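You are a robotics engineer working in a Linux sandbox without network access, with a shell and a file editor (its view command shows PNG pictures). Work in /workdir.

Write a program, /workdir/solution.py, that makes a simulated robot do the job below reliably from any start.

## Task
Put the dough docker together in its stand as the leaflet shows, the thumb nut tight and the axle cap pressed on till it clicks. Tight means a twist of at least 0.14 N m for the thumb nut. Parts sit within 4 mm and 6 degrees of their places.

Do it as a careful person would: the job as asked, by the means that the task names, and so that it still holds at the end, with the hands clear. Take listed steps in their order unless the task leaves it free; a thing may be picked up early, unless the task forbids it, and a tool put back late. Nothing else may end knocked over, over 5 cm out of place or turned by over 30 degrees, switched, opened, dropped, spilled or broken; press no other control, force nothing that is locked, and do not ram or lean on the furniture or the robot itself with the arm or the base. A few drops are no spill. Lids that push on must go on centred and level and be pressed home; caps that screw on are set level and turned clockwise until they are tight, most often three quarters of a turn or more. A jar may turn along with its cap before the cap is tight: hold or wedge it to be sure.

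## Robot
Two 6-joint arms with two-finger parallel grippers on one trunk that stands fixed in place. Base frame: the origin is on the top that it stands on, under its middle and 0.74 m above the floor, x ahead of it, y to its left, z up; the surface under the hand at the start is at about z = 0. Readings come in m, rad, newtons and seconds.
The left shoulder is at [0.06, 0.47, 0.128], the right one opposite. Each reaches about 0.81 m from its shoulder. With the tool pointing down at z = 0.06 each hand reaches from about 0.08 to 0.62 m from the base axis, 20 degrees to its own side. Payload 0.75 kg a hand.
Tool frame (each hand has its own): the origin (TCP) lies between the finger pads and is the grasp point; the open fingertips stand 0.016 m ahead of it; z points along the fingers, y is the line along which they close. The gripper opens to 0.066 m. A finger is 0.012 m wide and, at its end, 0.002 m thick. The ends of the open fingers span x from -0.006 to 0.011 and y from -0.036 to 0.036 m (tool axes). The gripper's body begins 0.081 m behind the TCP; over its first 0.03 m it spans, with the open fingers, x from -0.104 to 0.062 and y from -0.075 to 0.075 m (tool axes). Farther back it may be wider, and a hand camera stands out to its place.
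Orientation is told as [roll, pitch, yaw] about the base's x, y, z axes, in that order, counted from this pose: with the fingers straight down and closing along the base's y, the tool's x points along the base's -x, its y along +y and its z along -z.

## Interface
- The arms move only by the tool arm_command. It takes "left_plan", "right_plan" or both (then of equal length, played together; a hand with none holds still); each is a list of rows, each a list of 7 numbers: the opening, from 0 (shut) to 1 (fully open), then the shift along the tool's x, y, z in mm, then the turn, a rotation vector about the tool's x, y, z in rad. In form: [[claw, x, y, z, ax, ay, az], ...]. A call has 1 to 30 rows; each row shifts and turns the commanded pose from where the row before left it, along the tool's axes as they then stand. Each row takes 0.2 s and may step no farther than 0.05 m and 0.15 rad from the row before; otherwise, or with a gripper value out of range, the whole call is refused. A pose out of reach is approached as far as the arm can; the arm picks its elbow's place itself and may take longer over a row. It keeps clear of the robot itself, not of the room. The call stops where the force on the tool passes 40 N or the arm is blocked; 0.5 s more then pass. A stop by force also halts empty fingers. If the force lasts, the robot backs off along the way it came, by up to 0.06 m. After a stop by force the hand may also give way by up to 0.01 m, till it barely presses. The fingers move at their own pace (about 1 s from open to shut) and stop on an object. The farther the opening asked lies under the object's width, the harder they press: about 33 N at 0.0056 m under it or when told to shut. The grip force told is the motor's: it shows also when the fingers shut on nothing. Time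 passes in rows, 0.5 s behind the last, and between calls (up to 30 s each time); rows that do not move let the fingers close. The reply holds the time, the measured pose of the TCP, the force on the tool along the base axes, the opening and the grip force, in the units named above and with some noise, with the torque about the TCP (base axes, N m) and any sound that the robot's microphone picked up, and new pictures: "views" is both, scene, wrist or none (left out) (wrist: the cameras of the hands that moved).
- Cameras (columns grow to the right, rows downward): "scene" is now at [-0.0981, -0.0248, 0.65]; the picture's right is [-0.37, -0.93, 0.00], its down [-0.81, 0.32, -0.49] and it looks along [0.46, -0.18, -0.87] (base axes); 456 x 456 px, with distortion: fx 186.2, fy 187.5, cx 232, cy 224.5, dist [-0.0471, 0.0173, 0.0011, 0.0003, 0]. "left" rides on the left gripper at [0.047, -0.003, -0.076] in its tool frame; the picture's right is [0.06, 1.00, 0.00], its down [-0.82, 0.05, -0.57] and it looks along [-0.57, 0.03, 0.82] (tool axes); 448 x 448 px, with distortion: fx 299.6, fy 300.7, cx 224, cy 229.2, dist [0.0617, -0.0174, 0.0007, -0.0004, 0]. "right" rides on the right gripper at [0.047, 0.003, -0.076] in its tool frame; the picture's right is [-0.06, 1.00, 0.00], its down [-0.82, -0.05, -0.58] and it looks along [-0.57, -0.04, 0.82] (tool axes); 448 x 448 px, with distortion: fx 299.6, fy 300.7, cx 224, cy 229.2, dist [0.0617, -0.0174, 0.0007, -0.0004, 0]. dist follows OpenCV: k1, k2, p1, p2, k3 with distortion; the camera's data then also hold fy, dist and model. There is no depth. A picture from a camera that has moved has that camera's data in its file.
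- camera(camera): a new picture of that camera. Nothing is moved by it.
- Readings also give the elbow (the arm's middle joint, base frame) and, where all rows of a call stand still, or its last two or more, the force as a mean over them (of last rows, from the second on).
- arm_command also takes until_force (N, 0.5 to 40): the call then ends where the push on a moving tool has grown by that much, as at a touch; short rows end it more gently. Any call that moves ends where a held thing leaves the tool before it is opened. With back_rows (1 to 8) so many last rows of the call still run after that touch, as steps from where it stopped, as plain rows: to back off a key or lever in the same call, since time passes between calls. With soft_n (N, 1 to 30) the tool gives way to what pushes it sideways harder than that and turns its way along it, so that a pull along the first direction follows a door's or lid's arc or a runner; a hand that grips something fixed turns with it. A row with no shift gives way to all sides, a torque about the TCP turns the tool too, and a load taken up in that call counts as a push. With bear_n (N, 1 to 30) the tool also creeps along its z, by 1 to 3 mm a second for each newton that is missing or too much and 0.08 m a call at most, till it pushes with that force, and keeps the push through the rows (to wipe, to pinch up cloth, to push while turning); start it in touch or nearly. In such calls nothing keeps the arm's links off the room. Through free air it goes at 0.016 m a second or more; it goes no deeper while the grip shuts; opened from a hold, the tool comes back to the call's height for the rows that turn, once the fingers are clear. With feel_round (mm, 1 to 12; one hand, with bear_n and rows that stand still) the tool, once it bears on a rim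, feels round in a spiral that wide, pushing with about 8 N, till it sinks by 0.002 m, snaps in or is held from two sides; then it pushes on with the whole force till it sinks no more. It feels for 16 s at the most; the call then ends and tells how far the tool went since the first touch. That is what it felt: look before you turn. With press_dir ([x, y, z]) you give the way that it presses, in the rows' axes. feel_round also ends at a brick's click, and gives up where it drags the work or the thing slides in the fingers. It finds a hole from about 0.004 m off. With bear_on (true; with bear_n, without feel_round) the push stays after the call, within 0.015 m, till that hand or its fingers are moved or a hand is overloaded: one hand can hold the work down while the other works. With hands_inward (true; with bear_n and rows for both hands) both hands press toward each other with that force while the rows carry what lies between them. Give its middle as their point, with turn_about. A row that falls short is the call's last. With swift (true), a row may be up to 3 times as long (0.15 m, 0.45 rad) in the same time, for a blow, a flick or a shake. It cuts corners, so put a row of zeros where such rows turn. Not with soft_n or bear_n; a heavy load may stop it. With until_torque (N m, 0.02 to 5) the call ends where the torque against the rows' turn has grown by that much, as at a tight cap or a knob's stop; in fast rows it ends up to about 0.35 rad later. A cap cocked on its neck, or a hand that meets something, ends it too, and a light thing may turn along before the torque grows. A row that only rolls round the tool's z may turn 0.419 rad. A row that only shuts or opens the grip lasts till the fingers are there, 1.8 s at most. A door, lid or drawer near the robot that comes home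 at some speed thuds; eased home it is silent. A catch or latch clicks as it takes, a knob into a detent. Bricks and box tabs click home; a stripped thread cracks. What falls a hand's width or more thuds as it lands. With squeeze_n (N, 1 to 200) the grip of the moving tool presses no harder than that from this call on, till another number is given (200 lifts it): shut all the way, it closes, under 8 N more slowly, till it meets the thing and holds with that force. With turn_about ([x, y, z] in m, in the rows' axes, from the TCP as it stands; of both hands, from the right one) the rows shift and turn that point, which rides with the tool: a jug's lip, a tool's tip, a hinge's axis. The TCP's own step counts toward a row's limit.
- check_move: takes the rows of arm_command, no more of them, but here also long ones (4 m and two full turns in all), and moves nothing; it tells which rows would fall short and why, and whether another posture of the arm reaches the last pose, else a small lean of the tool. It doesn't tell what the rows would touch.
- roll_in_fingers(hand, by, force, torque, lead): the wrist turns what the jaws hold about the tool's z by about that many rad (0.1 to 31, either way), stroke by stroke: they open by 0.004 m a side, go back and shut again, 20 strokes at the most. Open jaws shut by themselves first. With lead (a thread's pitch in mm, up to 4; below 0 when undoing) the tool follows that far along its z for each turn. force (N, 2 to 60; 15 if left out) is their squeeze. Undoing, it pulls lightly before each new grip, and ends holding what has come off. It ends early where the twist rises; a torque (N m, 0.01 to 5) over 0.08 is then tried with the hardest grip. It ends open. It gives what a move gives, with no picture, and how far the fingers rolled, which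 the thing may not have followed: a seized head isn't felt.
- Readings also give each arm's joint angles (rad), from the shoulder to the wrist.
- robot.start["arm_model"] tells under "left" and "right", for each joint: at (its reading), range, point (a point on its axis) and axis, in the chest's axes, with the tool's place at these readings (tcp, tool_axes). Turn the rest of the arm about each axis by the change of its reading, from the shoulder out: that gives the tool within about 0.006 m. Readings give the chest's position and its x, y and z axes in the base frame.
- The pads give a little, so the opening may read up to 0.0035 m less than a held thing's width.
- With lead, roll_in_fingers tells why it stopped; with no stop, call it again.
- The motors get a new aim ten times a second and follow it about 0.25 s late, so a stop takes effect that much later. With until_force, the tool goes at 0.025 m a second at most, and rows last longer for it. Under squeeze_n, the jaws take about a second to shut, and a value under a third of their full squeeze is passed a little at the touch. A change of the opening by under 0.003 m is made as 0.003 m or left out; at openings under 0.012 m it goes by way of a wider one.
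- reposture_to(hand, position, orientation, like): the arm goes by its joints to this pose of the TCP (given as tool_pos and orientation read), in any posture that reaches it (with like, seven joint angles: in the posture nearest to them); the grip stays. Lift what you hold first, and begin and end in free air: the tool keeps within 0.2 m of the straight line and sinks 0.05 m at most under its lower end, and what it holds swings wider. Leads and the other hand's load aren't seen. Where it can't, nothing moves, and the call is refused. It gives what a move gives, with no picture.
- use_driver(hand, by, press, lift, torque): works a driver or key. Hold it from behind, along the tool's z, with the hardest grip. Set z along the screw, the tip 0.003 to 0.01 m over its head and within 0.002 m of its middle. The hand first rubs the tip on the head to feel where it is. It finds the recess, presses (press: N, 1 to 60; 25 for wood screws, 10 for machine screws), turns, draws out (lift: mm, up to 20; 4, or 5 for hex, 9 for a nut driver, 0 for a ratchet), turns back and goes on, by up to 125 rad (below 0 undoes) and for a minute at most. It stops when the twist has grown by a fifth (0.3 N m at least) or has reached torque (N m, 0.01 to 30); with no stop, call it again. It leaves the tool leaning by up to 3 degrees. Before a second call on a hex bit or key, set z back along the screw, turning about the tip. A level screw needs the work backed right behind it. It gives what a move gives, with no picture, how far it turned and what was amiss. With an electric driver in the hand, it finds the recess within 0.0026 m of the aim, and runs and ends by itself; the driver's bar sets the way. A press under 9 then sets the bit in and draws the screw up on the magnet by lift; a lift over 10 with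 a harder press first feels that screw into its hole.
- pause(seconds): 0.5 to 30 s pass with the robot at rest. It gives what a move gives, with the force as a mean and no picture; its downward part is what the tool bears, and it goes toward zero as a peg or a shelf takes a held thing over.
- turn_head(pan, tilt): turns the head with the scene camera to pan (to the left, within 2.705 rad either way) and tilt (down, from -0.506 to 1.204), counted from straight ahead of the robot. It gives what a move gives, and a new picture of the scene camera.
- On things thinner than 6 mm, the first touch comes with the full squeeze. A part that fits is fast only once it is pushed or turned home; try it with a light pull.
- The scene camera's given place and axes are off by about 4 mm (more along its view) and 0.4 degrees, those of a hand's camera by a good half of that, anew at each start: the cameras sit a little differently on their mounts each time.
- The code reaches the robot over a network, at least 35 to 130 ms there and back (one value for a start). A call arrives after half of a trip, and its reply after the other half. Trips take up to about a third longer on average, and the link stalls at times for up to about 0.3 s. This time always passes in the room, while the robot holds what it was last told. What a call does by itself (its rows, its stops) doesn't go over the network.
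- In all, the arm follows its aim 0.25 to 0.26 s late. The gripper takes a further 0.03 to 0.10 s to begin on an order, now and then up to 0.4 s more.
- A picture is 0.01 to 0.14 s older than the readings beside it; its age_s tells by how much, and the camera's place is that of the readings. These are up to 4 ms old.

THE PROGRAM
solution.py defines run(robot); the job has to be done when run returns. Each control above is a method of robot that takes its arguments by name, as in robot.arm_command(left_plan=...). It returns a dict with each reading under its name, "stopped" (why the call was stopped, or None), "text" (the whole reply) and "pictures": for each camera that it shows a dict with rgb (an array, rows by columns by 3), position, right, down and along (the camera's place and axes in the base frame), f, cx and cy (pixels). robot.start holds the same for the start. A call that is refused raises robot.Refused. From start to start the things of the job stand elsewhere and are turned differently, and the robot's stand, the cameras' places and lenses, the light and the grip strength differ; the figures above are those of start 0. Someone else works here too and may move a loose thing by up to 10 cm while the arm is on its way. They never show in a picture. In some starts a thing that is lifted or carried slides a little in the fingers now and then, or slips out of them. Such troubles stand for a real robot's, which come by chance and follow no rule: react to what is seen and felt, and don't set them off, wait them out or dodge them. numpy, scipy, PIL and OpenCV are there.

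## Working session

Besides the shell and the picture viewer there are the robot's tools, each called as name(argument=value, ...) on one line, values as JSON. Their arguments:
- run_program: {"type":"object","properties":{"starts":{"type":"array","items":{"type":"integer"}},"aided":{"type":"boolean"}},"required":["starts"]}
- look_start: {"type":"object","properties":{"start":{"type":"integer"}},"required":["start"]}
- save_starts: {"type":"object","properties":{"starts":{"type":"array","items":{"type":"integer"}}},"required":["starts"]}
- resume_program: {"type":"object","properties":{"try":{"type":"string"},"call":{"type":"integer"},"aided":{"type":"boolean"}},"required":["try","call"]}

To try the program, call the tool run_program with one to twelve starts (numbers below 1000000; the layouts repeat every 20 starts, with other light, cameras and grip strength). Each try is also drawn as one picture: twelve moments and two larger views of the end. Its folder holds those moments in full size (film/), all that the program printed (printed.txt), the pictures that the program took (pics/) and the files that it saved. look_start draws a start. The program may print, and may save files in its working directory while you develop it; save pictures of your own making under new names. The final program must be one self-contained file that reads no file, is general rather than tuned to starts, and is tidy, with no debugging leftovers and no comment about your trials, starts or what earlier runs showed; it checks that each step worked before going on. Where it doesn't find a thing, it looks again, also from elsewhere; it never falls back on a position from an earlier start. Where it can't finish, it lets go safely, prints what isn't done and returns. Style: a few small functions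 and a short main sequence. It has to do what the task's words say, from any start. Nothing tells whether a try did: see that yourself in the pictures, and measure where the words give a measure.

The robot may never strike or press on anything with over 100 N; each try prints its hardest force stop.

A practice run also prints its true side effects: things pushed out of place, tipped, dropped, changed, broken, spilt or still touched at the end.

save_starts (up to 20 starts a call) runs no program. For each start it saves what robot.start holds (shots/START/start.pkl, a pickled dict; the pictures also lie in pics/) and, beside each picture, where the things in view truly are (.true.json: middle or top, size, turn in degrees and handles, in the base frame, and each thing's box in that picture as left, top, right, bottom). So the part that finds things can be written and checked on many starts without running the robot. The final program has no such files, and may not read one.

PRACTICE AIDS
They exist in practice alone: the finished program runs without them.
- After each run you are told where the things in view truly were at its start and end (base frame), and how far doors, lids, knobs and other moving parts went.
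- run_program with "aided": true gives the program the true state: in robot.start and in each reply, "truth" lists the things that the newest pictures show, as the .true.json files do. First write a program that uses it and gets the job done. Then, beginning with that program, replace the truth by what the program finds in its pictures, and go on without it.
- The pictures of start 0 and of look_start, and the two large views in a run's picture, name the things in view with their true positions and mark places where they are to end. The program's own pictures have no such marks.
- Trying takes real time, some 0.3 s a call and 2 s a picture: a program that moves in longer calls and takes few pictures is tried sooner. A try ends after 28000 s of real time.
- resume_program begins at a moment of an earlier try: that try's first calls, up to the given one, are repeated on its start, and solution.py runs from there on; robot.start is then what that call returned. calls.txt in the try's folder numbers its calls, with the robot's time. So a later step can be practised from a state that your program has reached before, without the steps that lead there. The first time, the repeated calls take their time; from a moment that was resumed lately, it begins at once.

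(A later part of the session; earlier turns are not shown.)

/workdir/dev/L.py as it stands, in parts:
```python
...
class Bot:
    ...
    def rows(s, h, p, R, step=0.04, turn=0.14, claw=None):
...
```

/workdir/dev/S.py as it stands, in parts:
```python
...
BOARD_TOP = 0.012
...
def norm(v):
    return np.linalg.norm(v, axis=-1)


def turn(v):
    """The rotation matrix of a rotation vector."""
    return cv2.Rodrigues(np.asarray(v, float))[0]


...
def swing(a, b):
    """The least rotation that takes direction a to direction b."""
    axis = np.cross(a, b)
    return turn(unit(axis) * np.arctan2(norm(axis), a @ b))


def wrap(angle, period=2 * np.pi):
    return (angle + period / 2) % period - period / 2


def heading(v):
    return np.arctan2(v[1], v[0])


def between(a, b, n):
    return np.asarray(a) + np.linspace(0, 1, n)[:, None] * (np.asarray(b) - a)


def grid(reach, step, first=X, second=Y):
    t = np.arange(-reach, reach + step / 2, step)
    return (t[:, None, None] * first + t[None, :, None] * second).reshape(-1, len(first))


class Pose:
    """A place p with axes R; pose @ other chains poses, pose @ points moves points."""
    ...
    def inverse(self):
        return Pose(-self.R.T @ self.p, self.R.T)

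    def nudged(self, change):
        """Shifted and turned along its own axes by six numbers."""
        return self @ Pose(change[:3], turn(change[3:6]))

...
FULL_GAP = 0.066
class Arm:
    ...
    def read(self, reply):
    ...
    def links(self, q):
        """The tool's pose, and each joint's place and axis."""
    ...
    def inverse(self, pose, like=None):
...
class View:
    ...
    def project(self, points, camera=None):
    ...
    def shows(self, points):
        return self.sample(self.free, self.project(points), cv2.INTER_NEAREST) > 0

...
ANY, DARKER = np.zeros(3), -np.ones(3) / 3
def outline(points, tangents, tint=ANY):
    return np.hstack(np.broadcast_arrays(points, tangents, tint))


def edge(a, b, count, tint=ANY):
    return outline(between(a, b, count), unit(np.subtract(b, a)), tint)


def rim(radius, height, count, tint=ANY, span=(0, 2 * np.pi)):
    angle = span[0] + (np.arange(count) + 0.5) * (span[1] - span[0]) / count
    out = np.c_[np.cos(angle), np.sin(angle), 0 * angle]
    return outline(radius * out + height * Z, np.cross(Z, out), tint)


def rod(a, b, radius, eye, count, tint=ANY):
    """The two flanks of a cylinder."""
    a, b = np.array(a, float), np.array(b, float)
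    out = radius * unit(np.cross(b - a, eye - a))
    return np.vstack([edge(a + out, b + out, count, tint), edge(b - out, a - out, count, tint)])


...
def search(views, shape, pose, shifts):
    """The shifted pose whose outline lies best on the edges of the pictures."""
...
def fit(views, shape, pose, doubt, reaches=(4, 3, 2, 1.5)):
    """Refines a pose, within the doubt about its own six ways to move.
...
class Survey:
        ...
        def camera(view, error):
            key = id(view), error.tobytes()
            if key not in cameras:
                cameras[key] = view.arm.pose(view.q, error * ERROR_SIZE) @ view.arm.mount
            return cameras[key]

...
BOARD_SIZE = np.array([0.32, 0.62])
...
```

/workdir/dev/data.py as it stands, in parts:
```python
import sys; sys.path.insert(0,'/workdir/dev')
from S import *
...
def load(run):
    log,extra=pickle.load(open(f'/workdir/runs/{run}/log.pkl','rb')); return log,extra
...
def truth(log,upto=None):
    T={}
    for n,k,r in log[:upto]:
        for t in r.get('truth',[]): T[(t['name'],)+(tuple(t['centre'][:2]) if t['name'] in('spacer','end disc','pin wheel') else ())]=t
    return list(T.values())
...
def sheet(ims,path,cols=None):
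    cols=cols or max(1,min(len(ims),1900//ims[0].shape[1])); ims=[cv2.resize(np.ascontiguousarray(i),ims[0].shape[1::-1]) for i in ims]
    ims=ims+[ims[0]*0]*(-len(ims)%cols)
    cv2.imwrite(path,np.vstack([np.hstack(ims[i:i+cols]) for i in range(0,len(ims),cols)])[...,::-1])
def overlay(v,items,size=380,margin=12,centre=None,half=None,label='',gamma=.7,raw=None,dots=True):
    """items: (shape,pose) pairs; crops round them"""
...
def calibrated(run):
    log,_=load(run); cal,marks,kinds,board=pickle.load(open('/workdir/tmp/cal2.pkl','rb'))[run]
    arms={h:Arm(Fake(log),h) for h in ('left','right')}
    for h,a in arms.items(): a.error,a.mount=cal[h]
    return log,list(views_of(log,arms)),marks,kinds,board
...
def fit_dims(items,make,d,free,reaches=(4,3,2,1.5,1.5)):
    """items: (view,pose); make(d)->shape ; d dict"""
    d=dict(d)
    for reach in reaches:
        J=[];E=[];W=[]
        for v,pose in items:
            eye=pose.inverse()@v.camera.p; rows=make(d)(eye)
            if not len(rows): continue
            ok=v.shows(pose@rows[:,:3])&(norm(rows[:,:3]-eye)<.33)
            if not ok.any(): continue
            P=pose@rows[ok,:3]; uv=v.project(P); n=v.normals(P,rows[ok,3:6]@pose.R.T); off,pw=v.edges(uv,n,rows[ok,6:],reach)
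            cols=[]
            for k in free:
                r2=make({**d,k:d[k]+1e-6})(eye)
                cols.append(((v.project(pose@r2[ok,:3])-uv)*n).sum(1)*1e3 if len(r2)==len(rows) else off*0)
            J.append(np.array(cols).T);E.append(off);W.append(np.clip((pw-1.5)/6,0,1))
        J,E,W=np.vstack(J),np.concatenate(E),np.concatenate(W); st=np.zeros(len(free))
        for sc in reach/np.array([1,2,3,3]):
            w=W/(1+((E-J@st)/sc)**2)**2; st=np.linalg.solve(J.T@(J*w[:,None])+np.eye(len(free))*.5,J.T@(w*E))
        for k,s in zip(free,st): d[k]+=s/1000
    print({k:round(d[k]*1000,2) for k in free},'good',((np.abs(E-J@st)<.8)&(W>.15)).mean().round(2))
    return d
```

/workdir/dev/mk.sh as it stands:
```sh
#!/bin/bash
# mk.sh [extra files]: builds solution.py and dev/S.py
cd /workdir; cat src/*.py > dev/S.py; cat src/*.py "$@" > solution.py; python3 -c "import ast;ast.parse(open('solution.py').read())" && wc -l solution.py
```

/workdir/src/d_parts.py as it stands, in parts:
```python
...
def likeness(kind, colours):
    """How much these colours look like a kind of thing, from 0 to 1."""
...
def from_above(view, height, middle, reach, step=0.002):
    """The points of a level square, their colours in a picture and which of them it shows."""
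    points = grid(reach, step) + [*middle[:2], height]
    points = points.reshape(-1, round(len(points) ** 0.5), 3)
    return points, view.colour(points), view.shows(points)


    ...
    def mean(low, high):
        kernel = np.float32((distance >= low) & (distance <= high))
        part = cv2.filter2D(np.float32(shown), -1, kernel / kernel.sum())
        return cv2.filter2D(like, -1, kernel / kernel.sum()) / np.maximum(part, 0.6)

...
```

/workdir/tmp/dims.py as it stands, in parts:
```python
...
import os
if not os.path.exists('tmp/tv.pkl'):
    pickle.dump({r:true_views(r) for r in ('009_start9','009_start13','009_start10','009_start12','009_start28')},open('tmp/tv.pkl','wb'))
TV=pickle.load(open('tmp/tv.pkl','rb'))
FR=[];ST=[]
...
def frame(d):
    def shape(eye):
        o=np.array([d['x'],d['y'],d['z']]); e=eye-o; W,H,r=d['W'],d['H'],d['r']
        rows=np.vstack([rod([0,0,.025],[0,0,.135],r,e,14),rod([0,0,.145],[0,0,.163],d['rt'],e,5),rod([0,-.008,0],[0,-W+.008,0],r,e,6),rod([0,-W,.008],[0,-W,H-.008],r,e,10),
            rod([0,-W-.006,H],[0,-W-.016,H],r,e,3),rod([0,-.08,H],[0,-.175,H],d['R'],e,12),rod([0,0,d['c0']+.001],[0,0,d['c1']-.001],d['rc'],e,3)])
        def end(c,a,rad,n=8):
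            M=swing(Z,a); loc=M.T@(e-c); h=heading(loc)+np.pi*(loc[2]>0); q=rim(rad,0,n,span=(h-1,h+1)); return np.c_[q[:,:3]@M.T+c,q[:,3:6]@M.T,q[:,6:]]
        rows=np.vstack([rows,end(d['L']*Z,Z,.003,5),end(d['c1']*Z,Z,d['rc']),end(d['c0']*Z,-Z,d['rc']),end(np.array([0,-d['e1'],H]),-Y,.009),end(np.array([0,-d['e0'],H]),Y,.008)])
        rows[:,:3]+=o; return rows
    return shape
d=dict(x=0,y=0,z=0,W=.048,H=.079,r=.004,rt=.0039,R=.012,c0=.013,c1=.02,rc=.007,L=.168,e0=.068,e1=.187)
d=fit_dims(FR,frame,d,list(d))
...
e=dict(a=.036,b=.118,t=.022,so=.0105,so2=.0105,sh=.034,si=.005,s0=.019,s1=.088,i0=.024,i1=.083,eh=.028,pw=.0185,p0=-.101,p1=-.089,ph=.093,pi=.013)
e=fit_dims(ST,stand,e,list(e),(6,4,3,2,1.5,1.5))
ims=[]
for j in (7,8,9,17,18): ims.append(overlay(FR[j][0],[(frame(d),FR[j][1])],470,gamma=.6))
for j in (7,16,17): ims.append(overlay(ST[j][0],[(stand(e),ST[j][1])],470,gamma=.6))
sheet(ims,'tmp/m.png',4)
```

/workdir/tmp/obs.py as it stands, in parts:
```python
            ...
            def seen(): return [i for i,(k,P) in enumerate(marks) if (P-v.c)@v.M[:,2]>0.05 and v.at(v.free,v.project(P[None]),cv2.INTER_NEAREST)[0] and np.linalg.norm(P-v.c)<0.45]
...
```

View /workdir/tmp/m.png

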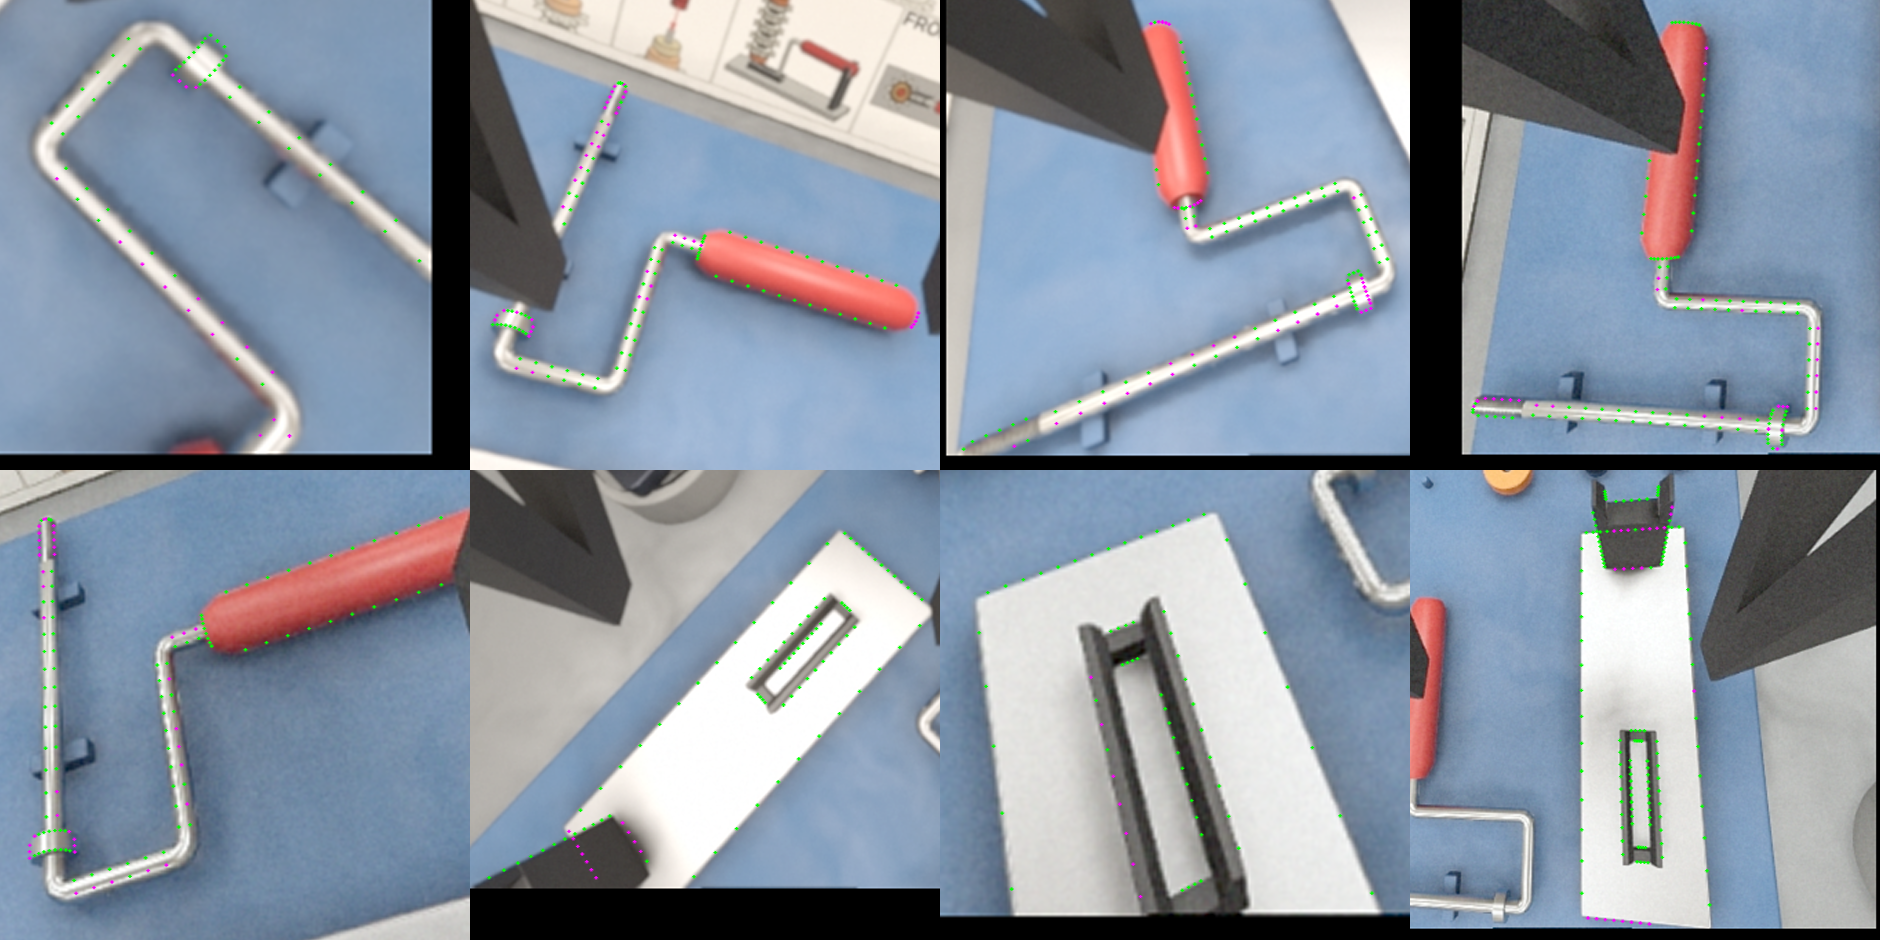

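```bash
cd /workdir && python3 - <<'E'
s=open('tmp/dims.py').read()
s=s.replace("rows[:,:3]+=o; return rows","rows[:,:3]+=o; rows[:,6:]=[-1,0,1]; return rows")
s=s.replace("e=fit_dims(ST","if 0: e=fit_dims(ST").replace("for j in (7,16,17): ims","for j in (): ims")
s=s.replace("for j in (7,8,9,17,18): ims.append(overlay(FR[j][0],[(frame(d),FR[j][1])],470,gamma=.6))","""for j in (8,9,18,41): ims.append(overlay(FR[j][0],[(frame(d),FR[j][1])],470,gamma=.6))
C=[(v,p) for v,p in FR if v.shows((p@(Z*.15))+grid(.02,.02)).all()]; C.sort(key=lambda c:norm(c[0].camera.p-c[1]@(Z*.15)))
for v,p in C[:8:2]: ims.append(overlay(v,[(frame(d),p)],470,centre=v.project(p@(Z*.15)),half=45,gamma=.6))""")
s=s.replace("rt=.0039","rt=.0032")
open('tmp/dims.py','w').write(s)
E
sed -i 's/k:round(d\[k\]\*1000,2)/k:round(float(d[k])*1000,2)/' dev/data.py; python3 tmp/dims.py
```

```text
{'x': -2.02, 'y': 1.03, 'z': -0.02, 'W': 48.09, 'H': 77.72, 'r': 3.23, 'rt': 3.1, 'R': 11.6, 'c0': 11.79, 'c1': 17.69, 'rc': 6.32, 'L': 169.05, 'e0': 68.49, 'e1': 186.33} good 0.7
```

View /workdir/tmp/m.png

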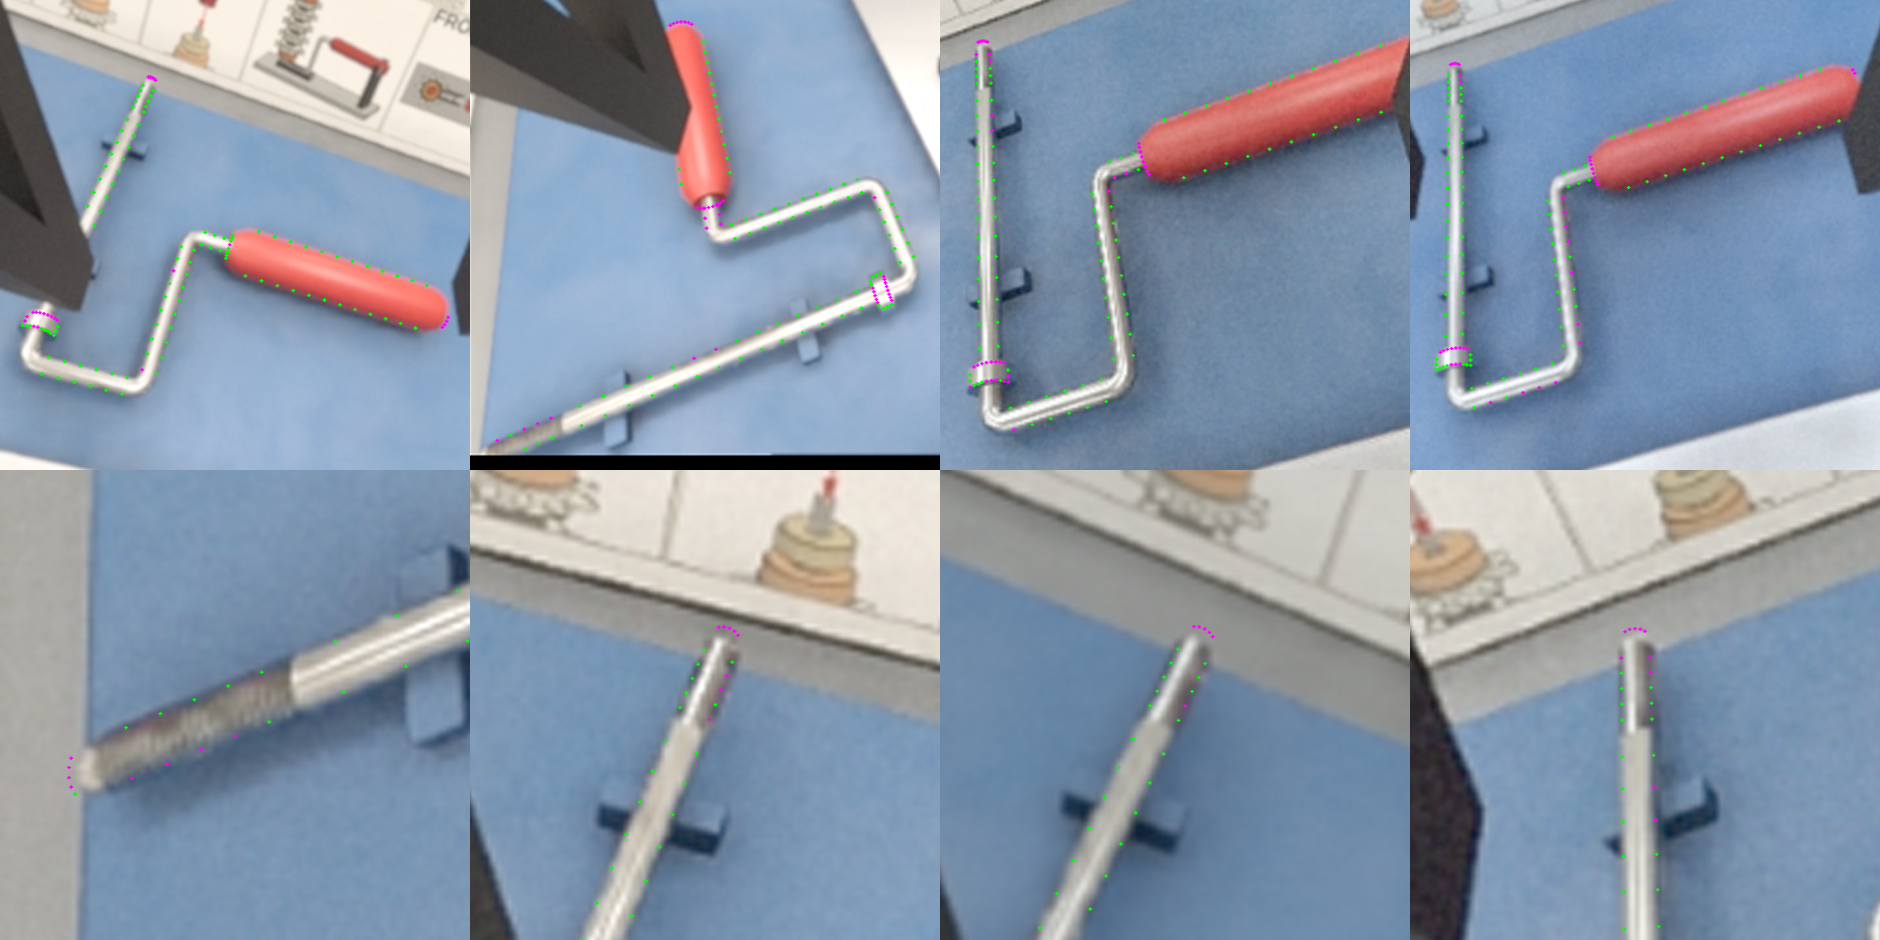

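```bash
cd /workdir
python3 - <<'E'
import sys; sys.path.insert(0,'/workdir/dev')
from data import *
TV=pickle.load(open('tmp/tv.pkl','rb'))
pole=lambda eye:np.vstack([rim(.04,0,24),rim(.04,.03,24),rod([0,0,.05],[0,0,.4],.025,eye,15)])
def leaf(eye):
    return np.vstack([edge([.4435,-.26,0],[.4435,.16,0],30),edge([.4435,-.26,0],[.6365,-.26,.265],20),edge([.4435,.16,0],[.6365,.16,.265],20),edge([.4435,-.26,0],[.6365,-.26,0],20)])
ims=[]
for r in ('009_start9','009_start13'):
    V=TV[r][1]
    for v in [v for v in V if v.shows(np.array([[0,0,.03]]))[0]][:3]: ims.append(overlay(v,[(pole,Pose())],380,centre=np.array([224,224]),half=224))
V=TV['009_start10'][1]
for v in [v for v in V if v.shows(np.array([[.46,-.26,.03]]))[0]][:4]: ims.append(overlay(v,[(leaf,Pose())],380,centre=np.array([224,224]),half=224))
sheet(ims,'tmp/m.png',5)
E
```

```text
(no output)
```

View /workdir/tmp/m.png

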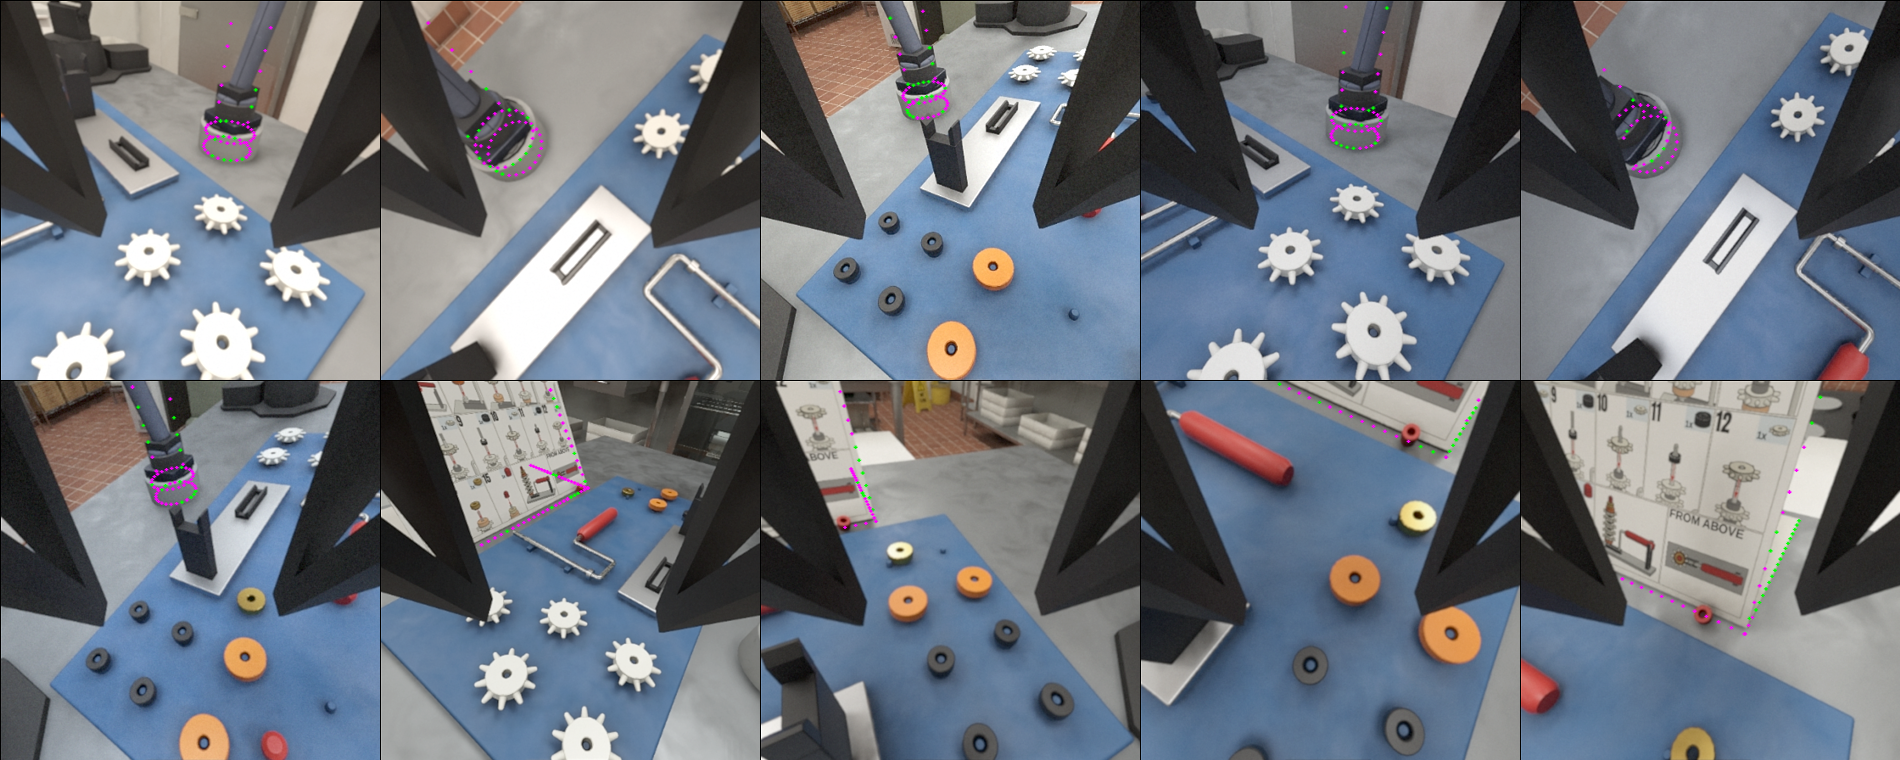

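```bash
cd /workdir && cat >> src/d_parts.py <<'E'

# The frame's own z is its axle, from the middle of the bottom bar; the handle points along its -y.
BAR, HANDLE_HEIGHT, HANDLE_START, HANDLE_END, HANDLE_RADIUS = 0.048, 0.078, 0.068, 0.186, 0.012
WIRE, COLLAR_TOP, TIP = 0.004, 0.018, 0.168
# The stand's origin lies in the middle of its plate's top; its post stands toward its -y.
PLATE, PLATE_TOP = np.array([0.0355, 0.1175, 0]), 0.024
SEAT = Pose([0, 0.075, WIRE])
REDDER = np.array([0.7, -0.35, -0.35])


def on_handle(distance):
    return np.array([0, -distance, HANDLE_HEIGHT])


def handle(eye):
    rows = [rod(on_handle(HANDLE_START + 0.01), on_handle(HANDLE_END - 0.01), HANDLE_RADIUS - 0.0002, eye, 16, -REDDER)]
    for distance, way, radius in ((HANDLE_START, Y, 0.0085), (HANDLE_END, -Y, 0.009)):
        end = Pose(on_handle(distance), swing(Z, way))
        seen_from = end.inverse() @ eye
        outer = heading(seen_from) + np.pi * (seen_from[2] > 0)
        arc = rim(radius, 0, 8, -REDDER, (outer - 1.1, outer + 1.1))
        rows.append(outline(end @ arc[:, :3], arc[:, 3:6] @ end.R.T * np.sign(seen_from[2]), -REDDER))
    return np.vstack(rows)


def frame_shape(eye):
    wires = ((0.025 * Z, (TIP - 0.005) * Z, 20), (-0.006 * Y, (0.006 - BAR) * Y, 6),
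             (0.006 * Z - BAR * Y, on_handle(BAR) - 0.006 * Z, 10))
    return np.vstack([handle(eye)] + [rod(a, b, WIRE - 0.0005, eye, count, [-0.7, 0, 0.7]) for a, b, count in wires])


def stand_shape(eye):
    corners = PLATE * [[1, -1, 0], [1, 1, 0], [-1, 1, 0], [-1, -1, 0]]
    rows = [edge(0.95 * a + 0.05 * b, 0.05 * a + 0.95 * b, 16, -X) for a, b in zip(corners, corners[1:])]
    rows.append(rod([0, 0.022, 0], [0, 0.08, 0], 0, eye, 10, -DARKER))
    rows[-1][:, 0] = np.repeat([0.0104, -0.0104], 10) * np.sign(rows[-1][:, 4])
    rows[-1][:, 2] = 0.0138 * (eye[0] * np.sign(rows[-1][:, 0]) < 0.0104)
    for y, side in ((0.0161, -1), (0.0854, 1)):
        height = 0.0074 * ((eye[1] - y) * side < 0)
        rows.append(edge([0.004 * side, y, height], [-0.004 * side, y, height], 6, -DARKER))
    post = np.array([[x, y, 0] for x in (0.0186, -0.0186) for y in (-0.1025, -0.0895)])
    angles = wrap(np.array([heading(corner - eye) for corner in post]) - heading(post.mean(0) - eye))
    rows += [edge(corner + 0.01 * Z, corner + 0.085 * Z, 12) for corner in post[[np.argmin(angles), np.argmax(angles)]]]
    return np.vstack(rows)


def oblong_in(view, kind, height, middle, reach, size):
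    """A level pose, its y along the length, for the patch of a kind's colour that is nearest a size."""
    points, colours, shown = from_above(view, height, middle, reach)
    mask = cv2.morphologyEx(np.uint8(likeness(kind, colours) * shown > 0.5), cv2.MORPH_OPEN, np.ones((5, 5)))
    count, labels = cv2.connectedComponents(mask)
    boxes = [cv2.minAreaRect(np.float32(points[labels == i][:, :2])) for i in range(1, count)]
    boxes = [box for box in boxes if np.all(np.abs(np.sort(box[1]) - size) < 0.012 + 0.1 * np.array(size))]
    if not boxes:
        return None
    centre, sides, angle = min(boxes, key=lambda box: norm(np.sort(box[1]) - size))
    return Pose([*centre, height], turn(np.radians(angle + 90 * (sides[0] > sides[1])) * Z))


def best_fit(views, shape, guesses, doubt, reach=0.008):
    """The guess that fits best once it is refined, and the share of its outline that is seen."""
    fits = [fit(views, shape, search(views, shape, guess, grid(reach, 0.002)), doubt, (6, 4, 3, 2, 1.5)) for guess in guesses]
    pose, share, count = max(fits, key=lambda result: result[1] * min(result[2], 60), default=(None, 0, 0))
    return pose, share * (count > 40)


def stand_in(views, board):
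    guesses = [oblong_in(view, 'wheel', PLATE_TOP, board.p, 0.32, (0.072, 0.22)) for view in views]
    guesses = [guess.nudged([0, 0, 0, 0, 0, way]) for guess in guesses if guess for way in (0, np.pi)]
    pose, share = best_fit(views, stand_shape, guesses[:6], [0.004, 0.004, 0.0005, 0, 0, 0.04], 0.016)
    return pose if share > 0.55 else None


def lying_frame_in(views, board):
    middle = Pose(-on_handle((HANDLE_START + HANDLE_END) / 2))
    guesses = [oblong_in(view, 'cap', BOARD_TOP + HANDLE_RADIUS, board.p, 0.32, (0.024, 0.118)) for view in views]
    guesses = [guess.nudged([0, 0, 0, 0, 0, way]).nudged([0, 0, 0, 0, face, 0]) @ middle
               for guess in guesses if guess for way in (0, np.pi) for face in (np.pi / 2, -np.pi / 2)]
    pose, share = best_fit(views, frame_shape, guesses[:8], [0.0002, 0.004, 0.004, 0.04, 0.002, 0.002])
    return pose if share > 0.5 else None

E
cat > src/f_room.py <<'E'

# ---------------------------------------------------------------- keeping clear

BODY = np.array([[[-0.04, -0.075, -0.135], [0.062, 0.075, -0.081]], [[-0.104, -0.035, -0.14], [0, 0.035, -0.081]]])
FINGER_BOXES = np.array([[[-0.005, 0, 0.005], [0.011, 0.005, 0.017]], [[-0.013, 0, -0.015], [0.014, 0.015, 0.005]],
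                         [[-0.025, 0, -0.045], [0.02, 0.026, -0.015]], [[-0.035, 0, -0.081], [0.025, 0.04, -0.045]]])


def balls(points, radius):
    points = np.atleast_2d(points)
    return np.c_[points, np.full(len(points), radius)]


def clearance(arm, q, things, gap=FULL_GAP):
    """The least room between an arm and a set of balls, or between its gripper's body and the board."""
    tool, places = arm.pose(q), arm.links(q)[1]
    finger = FINGER_BOXES + gap / 2 * Y
    boxes = np.vstack([BODY, finger, np.sort(finger * [1, -1, 1], axis=1)])
    local = (tool.inverse() @ things[:, :3])[:, None]
    room = [(norm(local - np.clip(local, boxes[:, 0], boxes[:, 1])).min(1) - things[:, 3]).min()]
    for a, b in ((places[2], places[3]), (places[3], tool @ (-0.14 * Z))):
        along = np.clip((things[:, :3] - a) @ (b - a) / norm(b - a) ** 2, 0, 1)
        room.append((norm(things[:, :3] - a - along[:, None] * (b - a)) - things[:, 3]).min() - 0.035)
    room.append(tool.p[2] + np.min(BODY * tool.R[2], axis=1).sum(1).min() - BOARD_TOP)
    return min(room)


def pole_balls():
    return np.vstack([balls(between(0 * Z, 0.04 * Z, 3), 0.048), balls(between(0.08 * Z, [-0.08, 0, 0.6], 25), 0.034)])


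def leaflet_balls(board):
    """The leaflet leans back from a line behind the board."""
    foot, slope = np.array([BOARD_SIZE[0] / 2 + 0.04, 0, -BOARD_TOP]), np.array([0.14, 0, 0.265])
    sheet = [between(foot + share * slope - 0.205 * Y, foot + share * slope + 0.205 * Y, 28) for share in np.linspace(0, 1, 20)]
    return balls(board @ np.vstack(sheet), 0.01)


def stand_balls(stand):
    post = [between([x, -0.096, 0], [x, -0.096, 0.086], 10) for x in (-0.012, 0, 0.012)]
    plate = [between([x, -0.11, -0.008], [x, 0.11, -0.008], 18) for x in np.linspace(-0.028, 0.028, 5)]
    return balls(stand @ np.vstack(post + plate + [between([0, 0.02, 0.006], [0, 0.08, 0.006], 6)]), 0.009)


def frame_balls(frame):
    corners = [TIP * Z, 0 * Z, -BAR * Y, on_handle(BAR), on_handle(HANDLE_START)]
    wire = np.vstack([between(a, b, 14) for a, b in zip(corners, corners[1:])])
    return np.vstack([balls(frame @ wire, WIRE), balls(frame @ between(on_handle(HANDLE_START + 0.01), on_handle(HANDLE_END - 0.01), 10), HANDLE_RADIUS)])

E
dev/mk.sh; cat > tmp/fs.py <<'E'
import sys,time; sys.path.insert(0,'/workdir/dev')
from data import *
ims=[]
for run in ['007_start0']+['009_start%d'%s for s in (6,9,10,13,14,12,23,28)]:
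    log,V,marks,kinds,board=calibrated(run)
    T={t['name']:np.array(t['centre']) for t in truth(log)}
    V=[v for v in V if norm(v.camera.p[:2]-board.p[:2])<.2]
    t0=time.time(); st=stand_in(V,board); t1=time.time(); fr=lying_frame_in(V,board); t2=time.time()
    print(run,len(V),'t %.1f %.1f'%(t1-t0,t2-t1),end=' ')
    if st: print('stand',((st.p-T['docker stand'])*1000)[:2].round(1),round(st.p[2]*1000,1),round(heading(st.R[:,0])*1000,1),fit(V,stand_shape,st,[1e-4]*6,(1.5,))[1].round(2),end=' ')
    if fr: print('frame',((fr.p-T['docker frame']-[-.082,.089,0])*1000).round(1),round(heading(fr.R[:,2])*1000,1),fit(V,frame_shape,fr,[1e-4]*6,(1.5,))[1].round(2),end=' ')
    print()
    if run[-1] in '09' and st and fr and len(ims)<8:
        for v in V[-6:-2]: ims.append(overlay(v,[(stand_shape,st),(frame_shape,fr)],470,centre=np.array([224,224]),half=224))
sheet(ims,'tmp/m.png',4)
E
python3 tmp/fs.py
```

```text
666 solution.py
007_start0 9 t 0.7 0.8 stand [6.9 2.2] 23.6 7.6 0.69 frame [6.1 3.  0.5] 6.0 0.74 
009_start6 8 t 0.6 0.7 stand [ 2.7 -1.5] 23.7 -5.6 0.8 frame [ 3.9 -2.2  0.4] -4.3 0.73 
009_start9 8 t 0.6 0.7 stand [ 2.7 -1.5] 23.3 -2.2 0.79 frame [ 3.2 -1.4  0.4] -2.7 0.73 
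009_start10 8 t 0.6 0.6 stand [ 6.  -1.3] 23.7 -8.8 0.65 frame [ 7.2 -2.1  0.2] -11.5 0.78 
009_start13 8 t 0.6 0.7 stand [ 2.9 -0.9] 23.8 -4.8 0.7 frame [ 3.5 -1.   0.3] -5.2 0.68 
009_start14 9 t 0.7 0.7 stand [1.2 0.8] 23.5 3.1 0.68 frame [1.2 0.9 0.3] 1.7 0.73 
009_start12 8 t 0.6 0.7 stand [-3.7  1.6] 24.0 6.4 0.73 frame [-4.1  2.3  0.4] 2.5 0.72 
009_start23 9 t 0.7 0.8 stand [ 4.6 -2.1] 23.4 -7.8 0.77 frame [ 5.7 -2.8  0.4] -8.5 0.83 
009_start28 8 t 0.6 0.7 stand [-0.6 -0.6] 23.6 -3.2 0.7 frame [0.1 0.1 0.4] -6.0 0.68 
```

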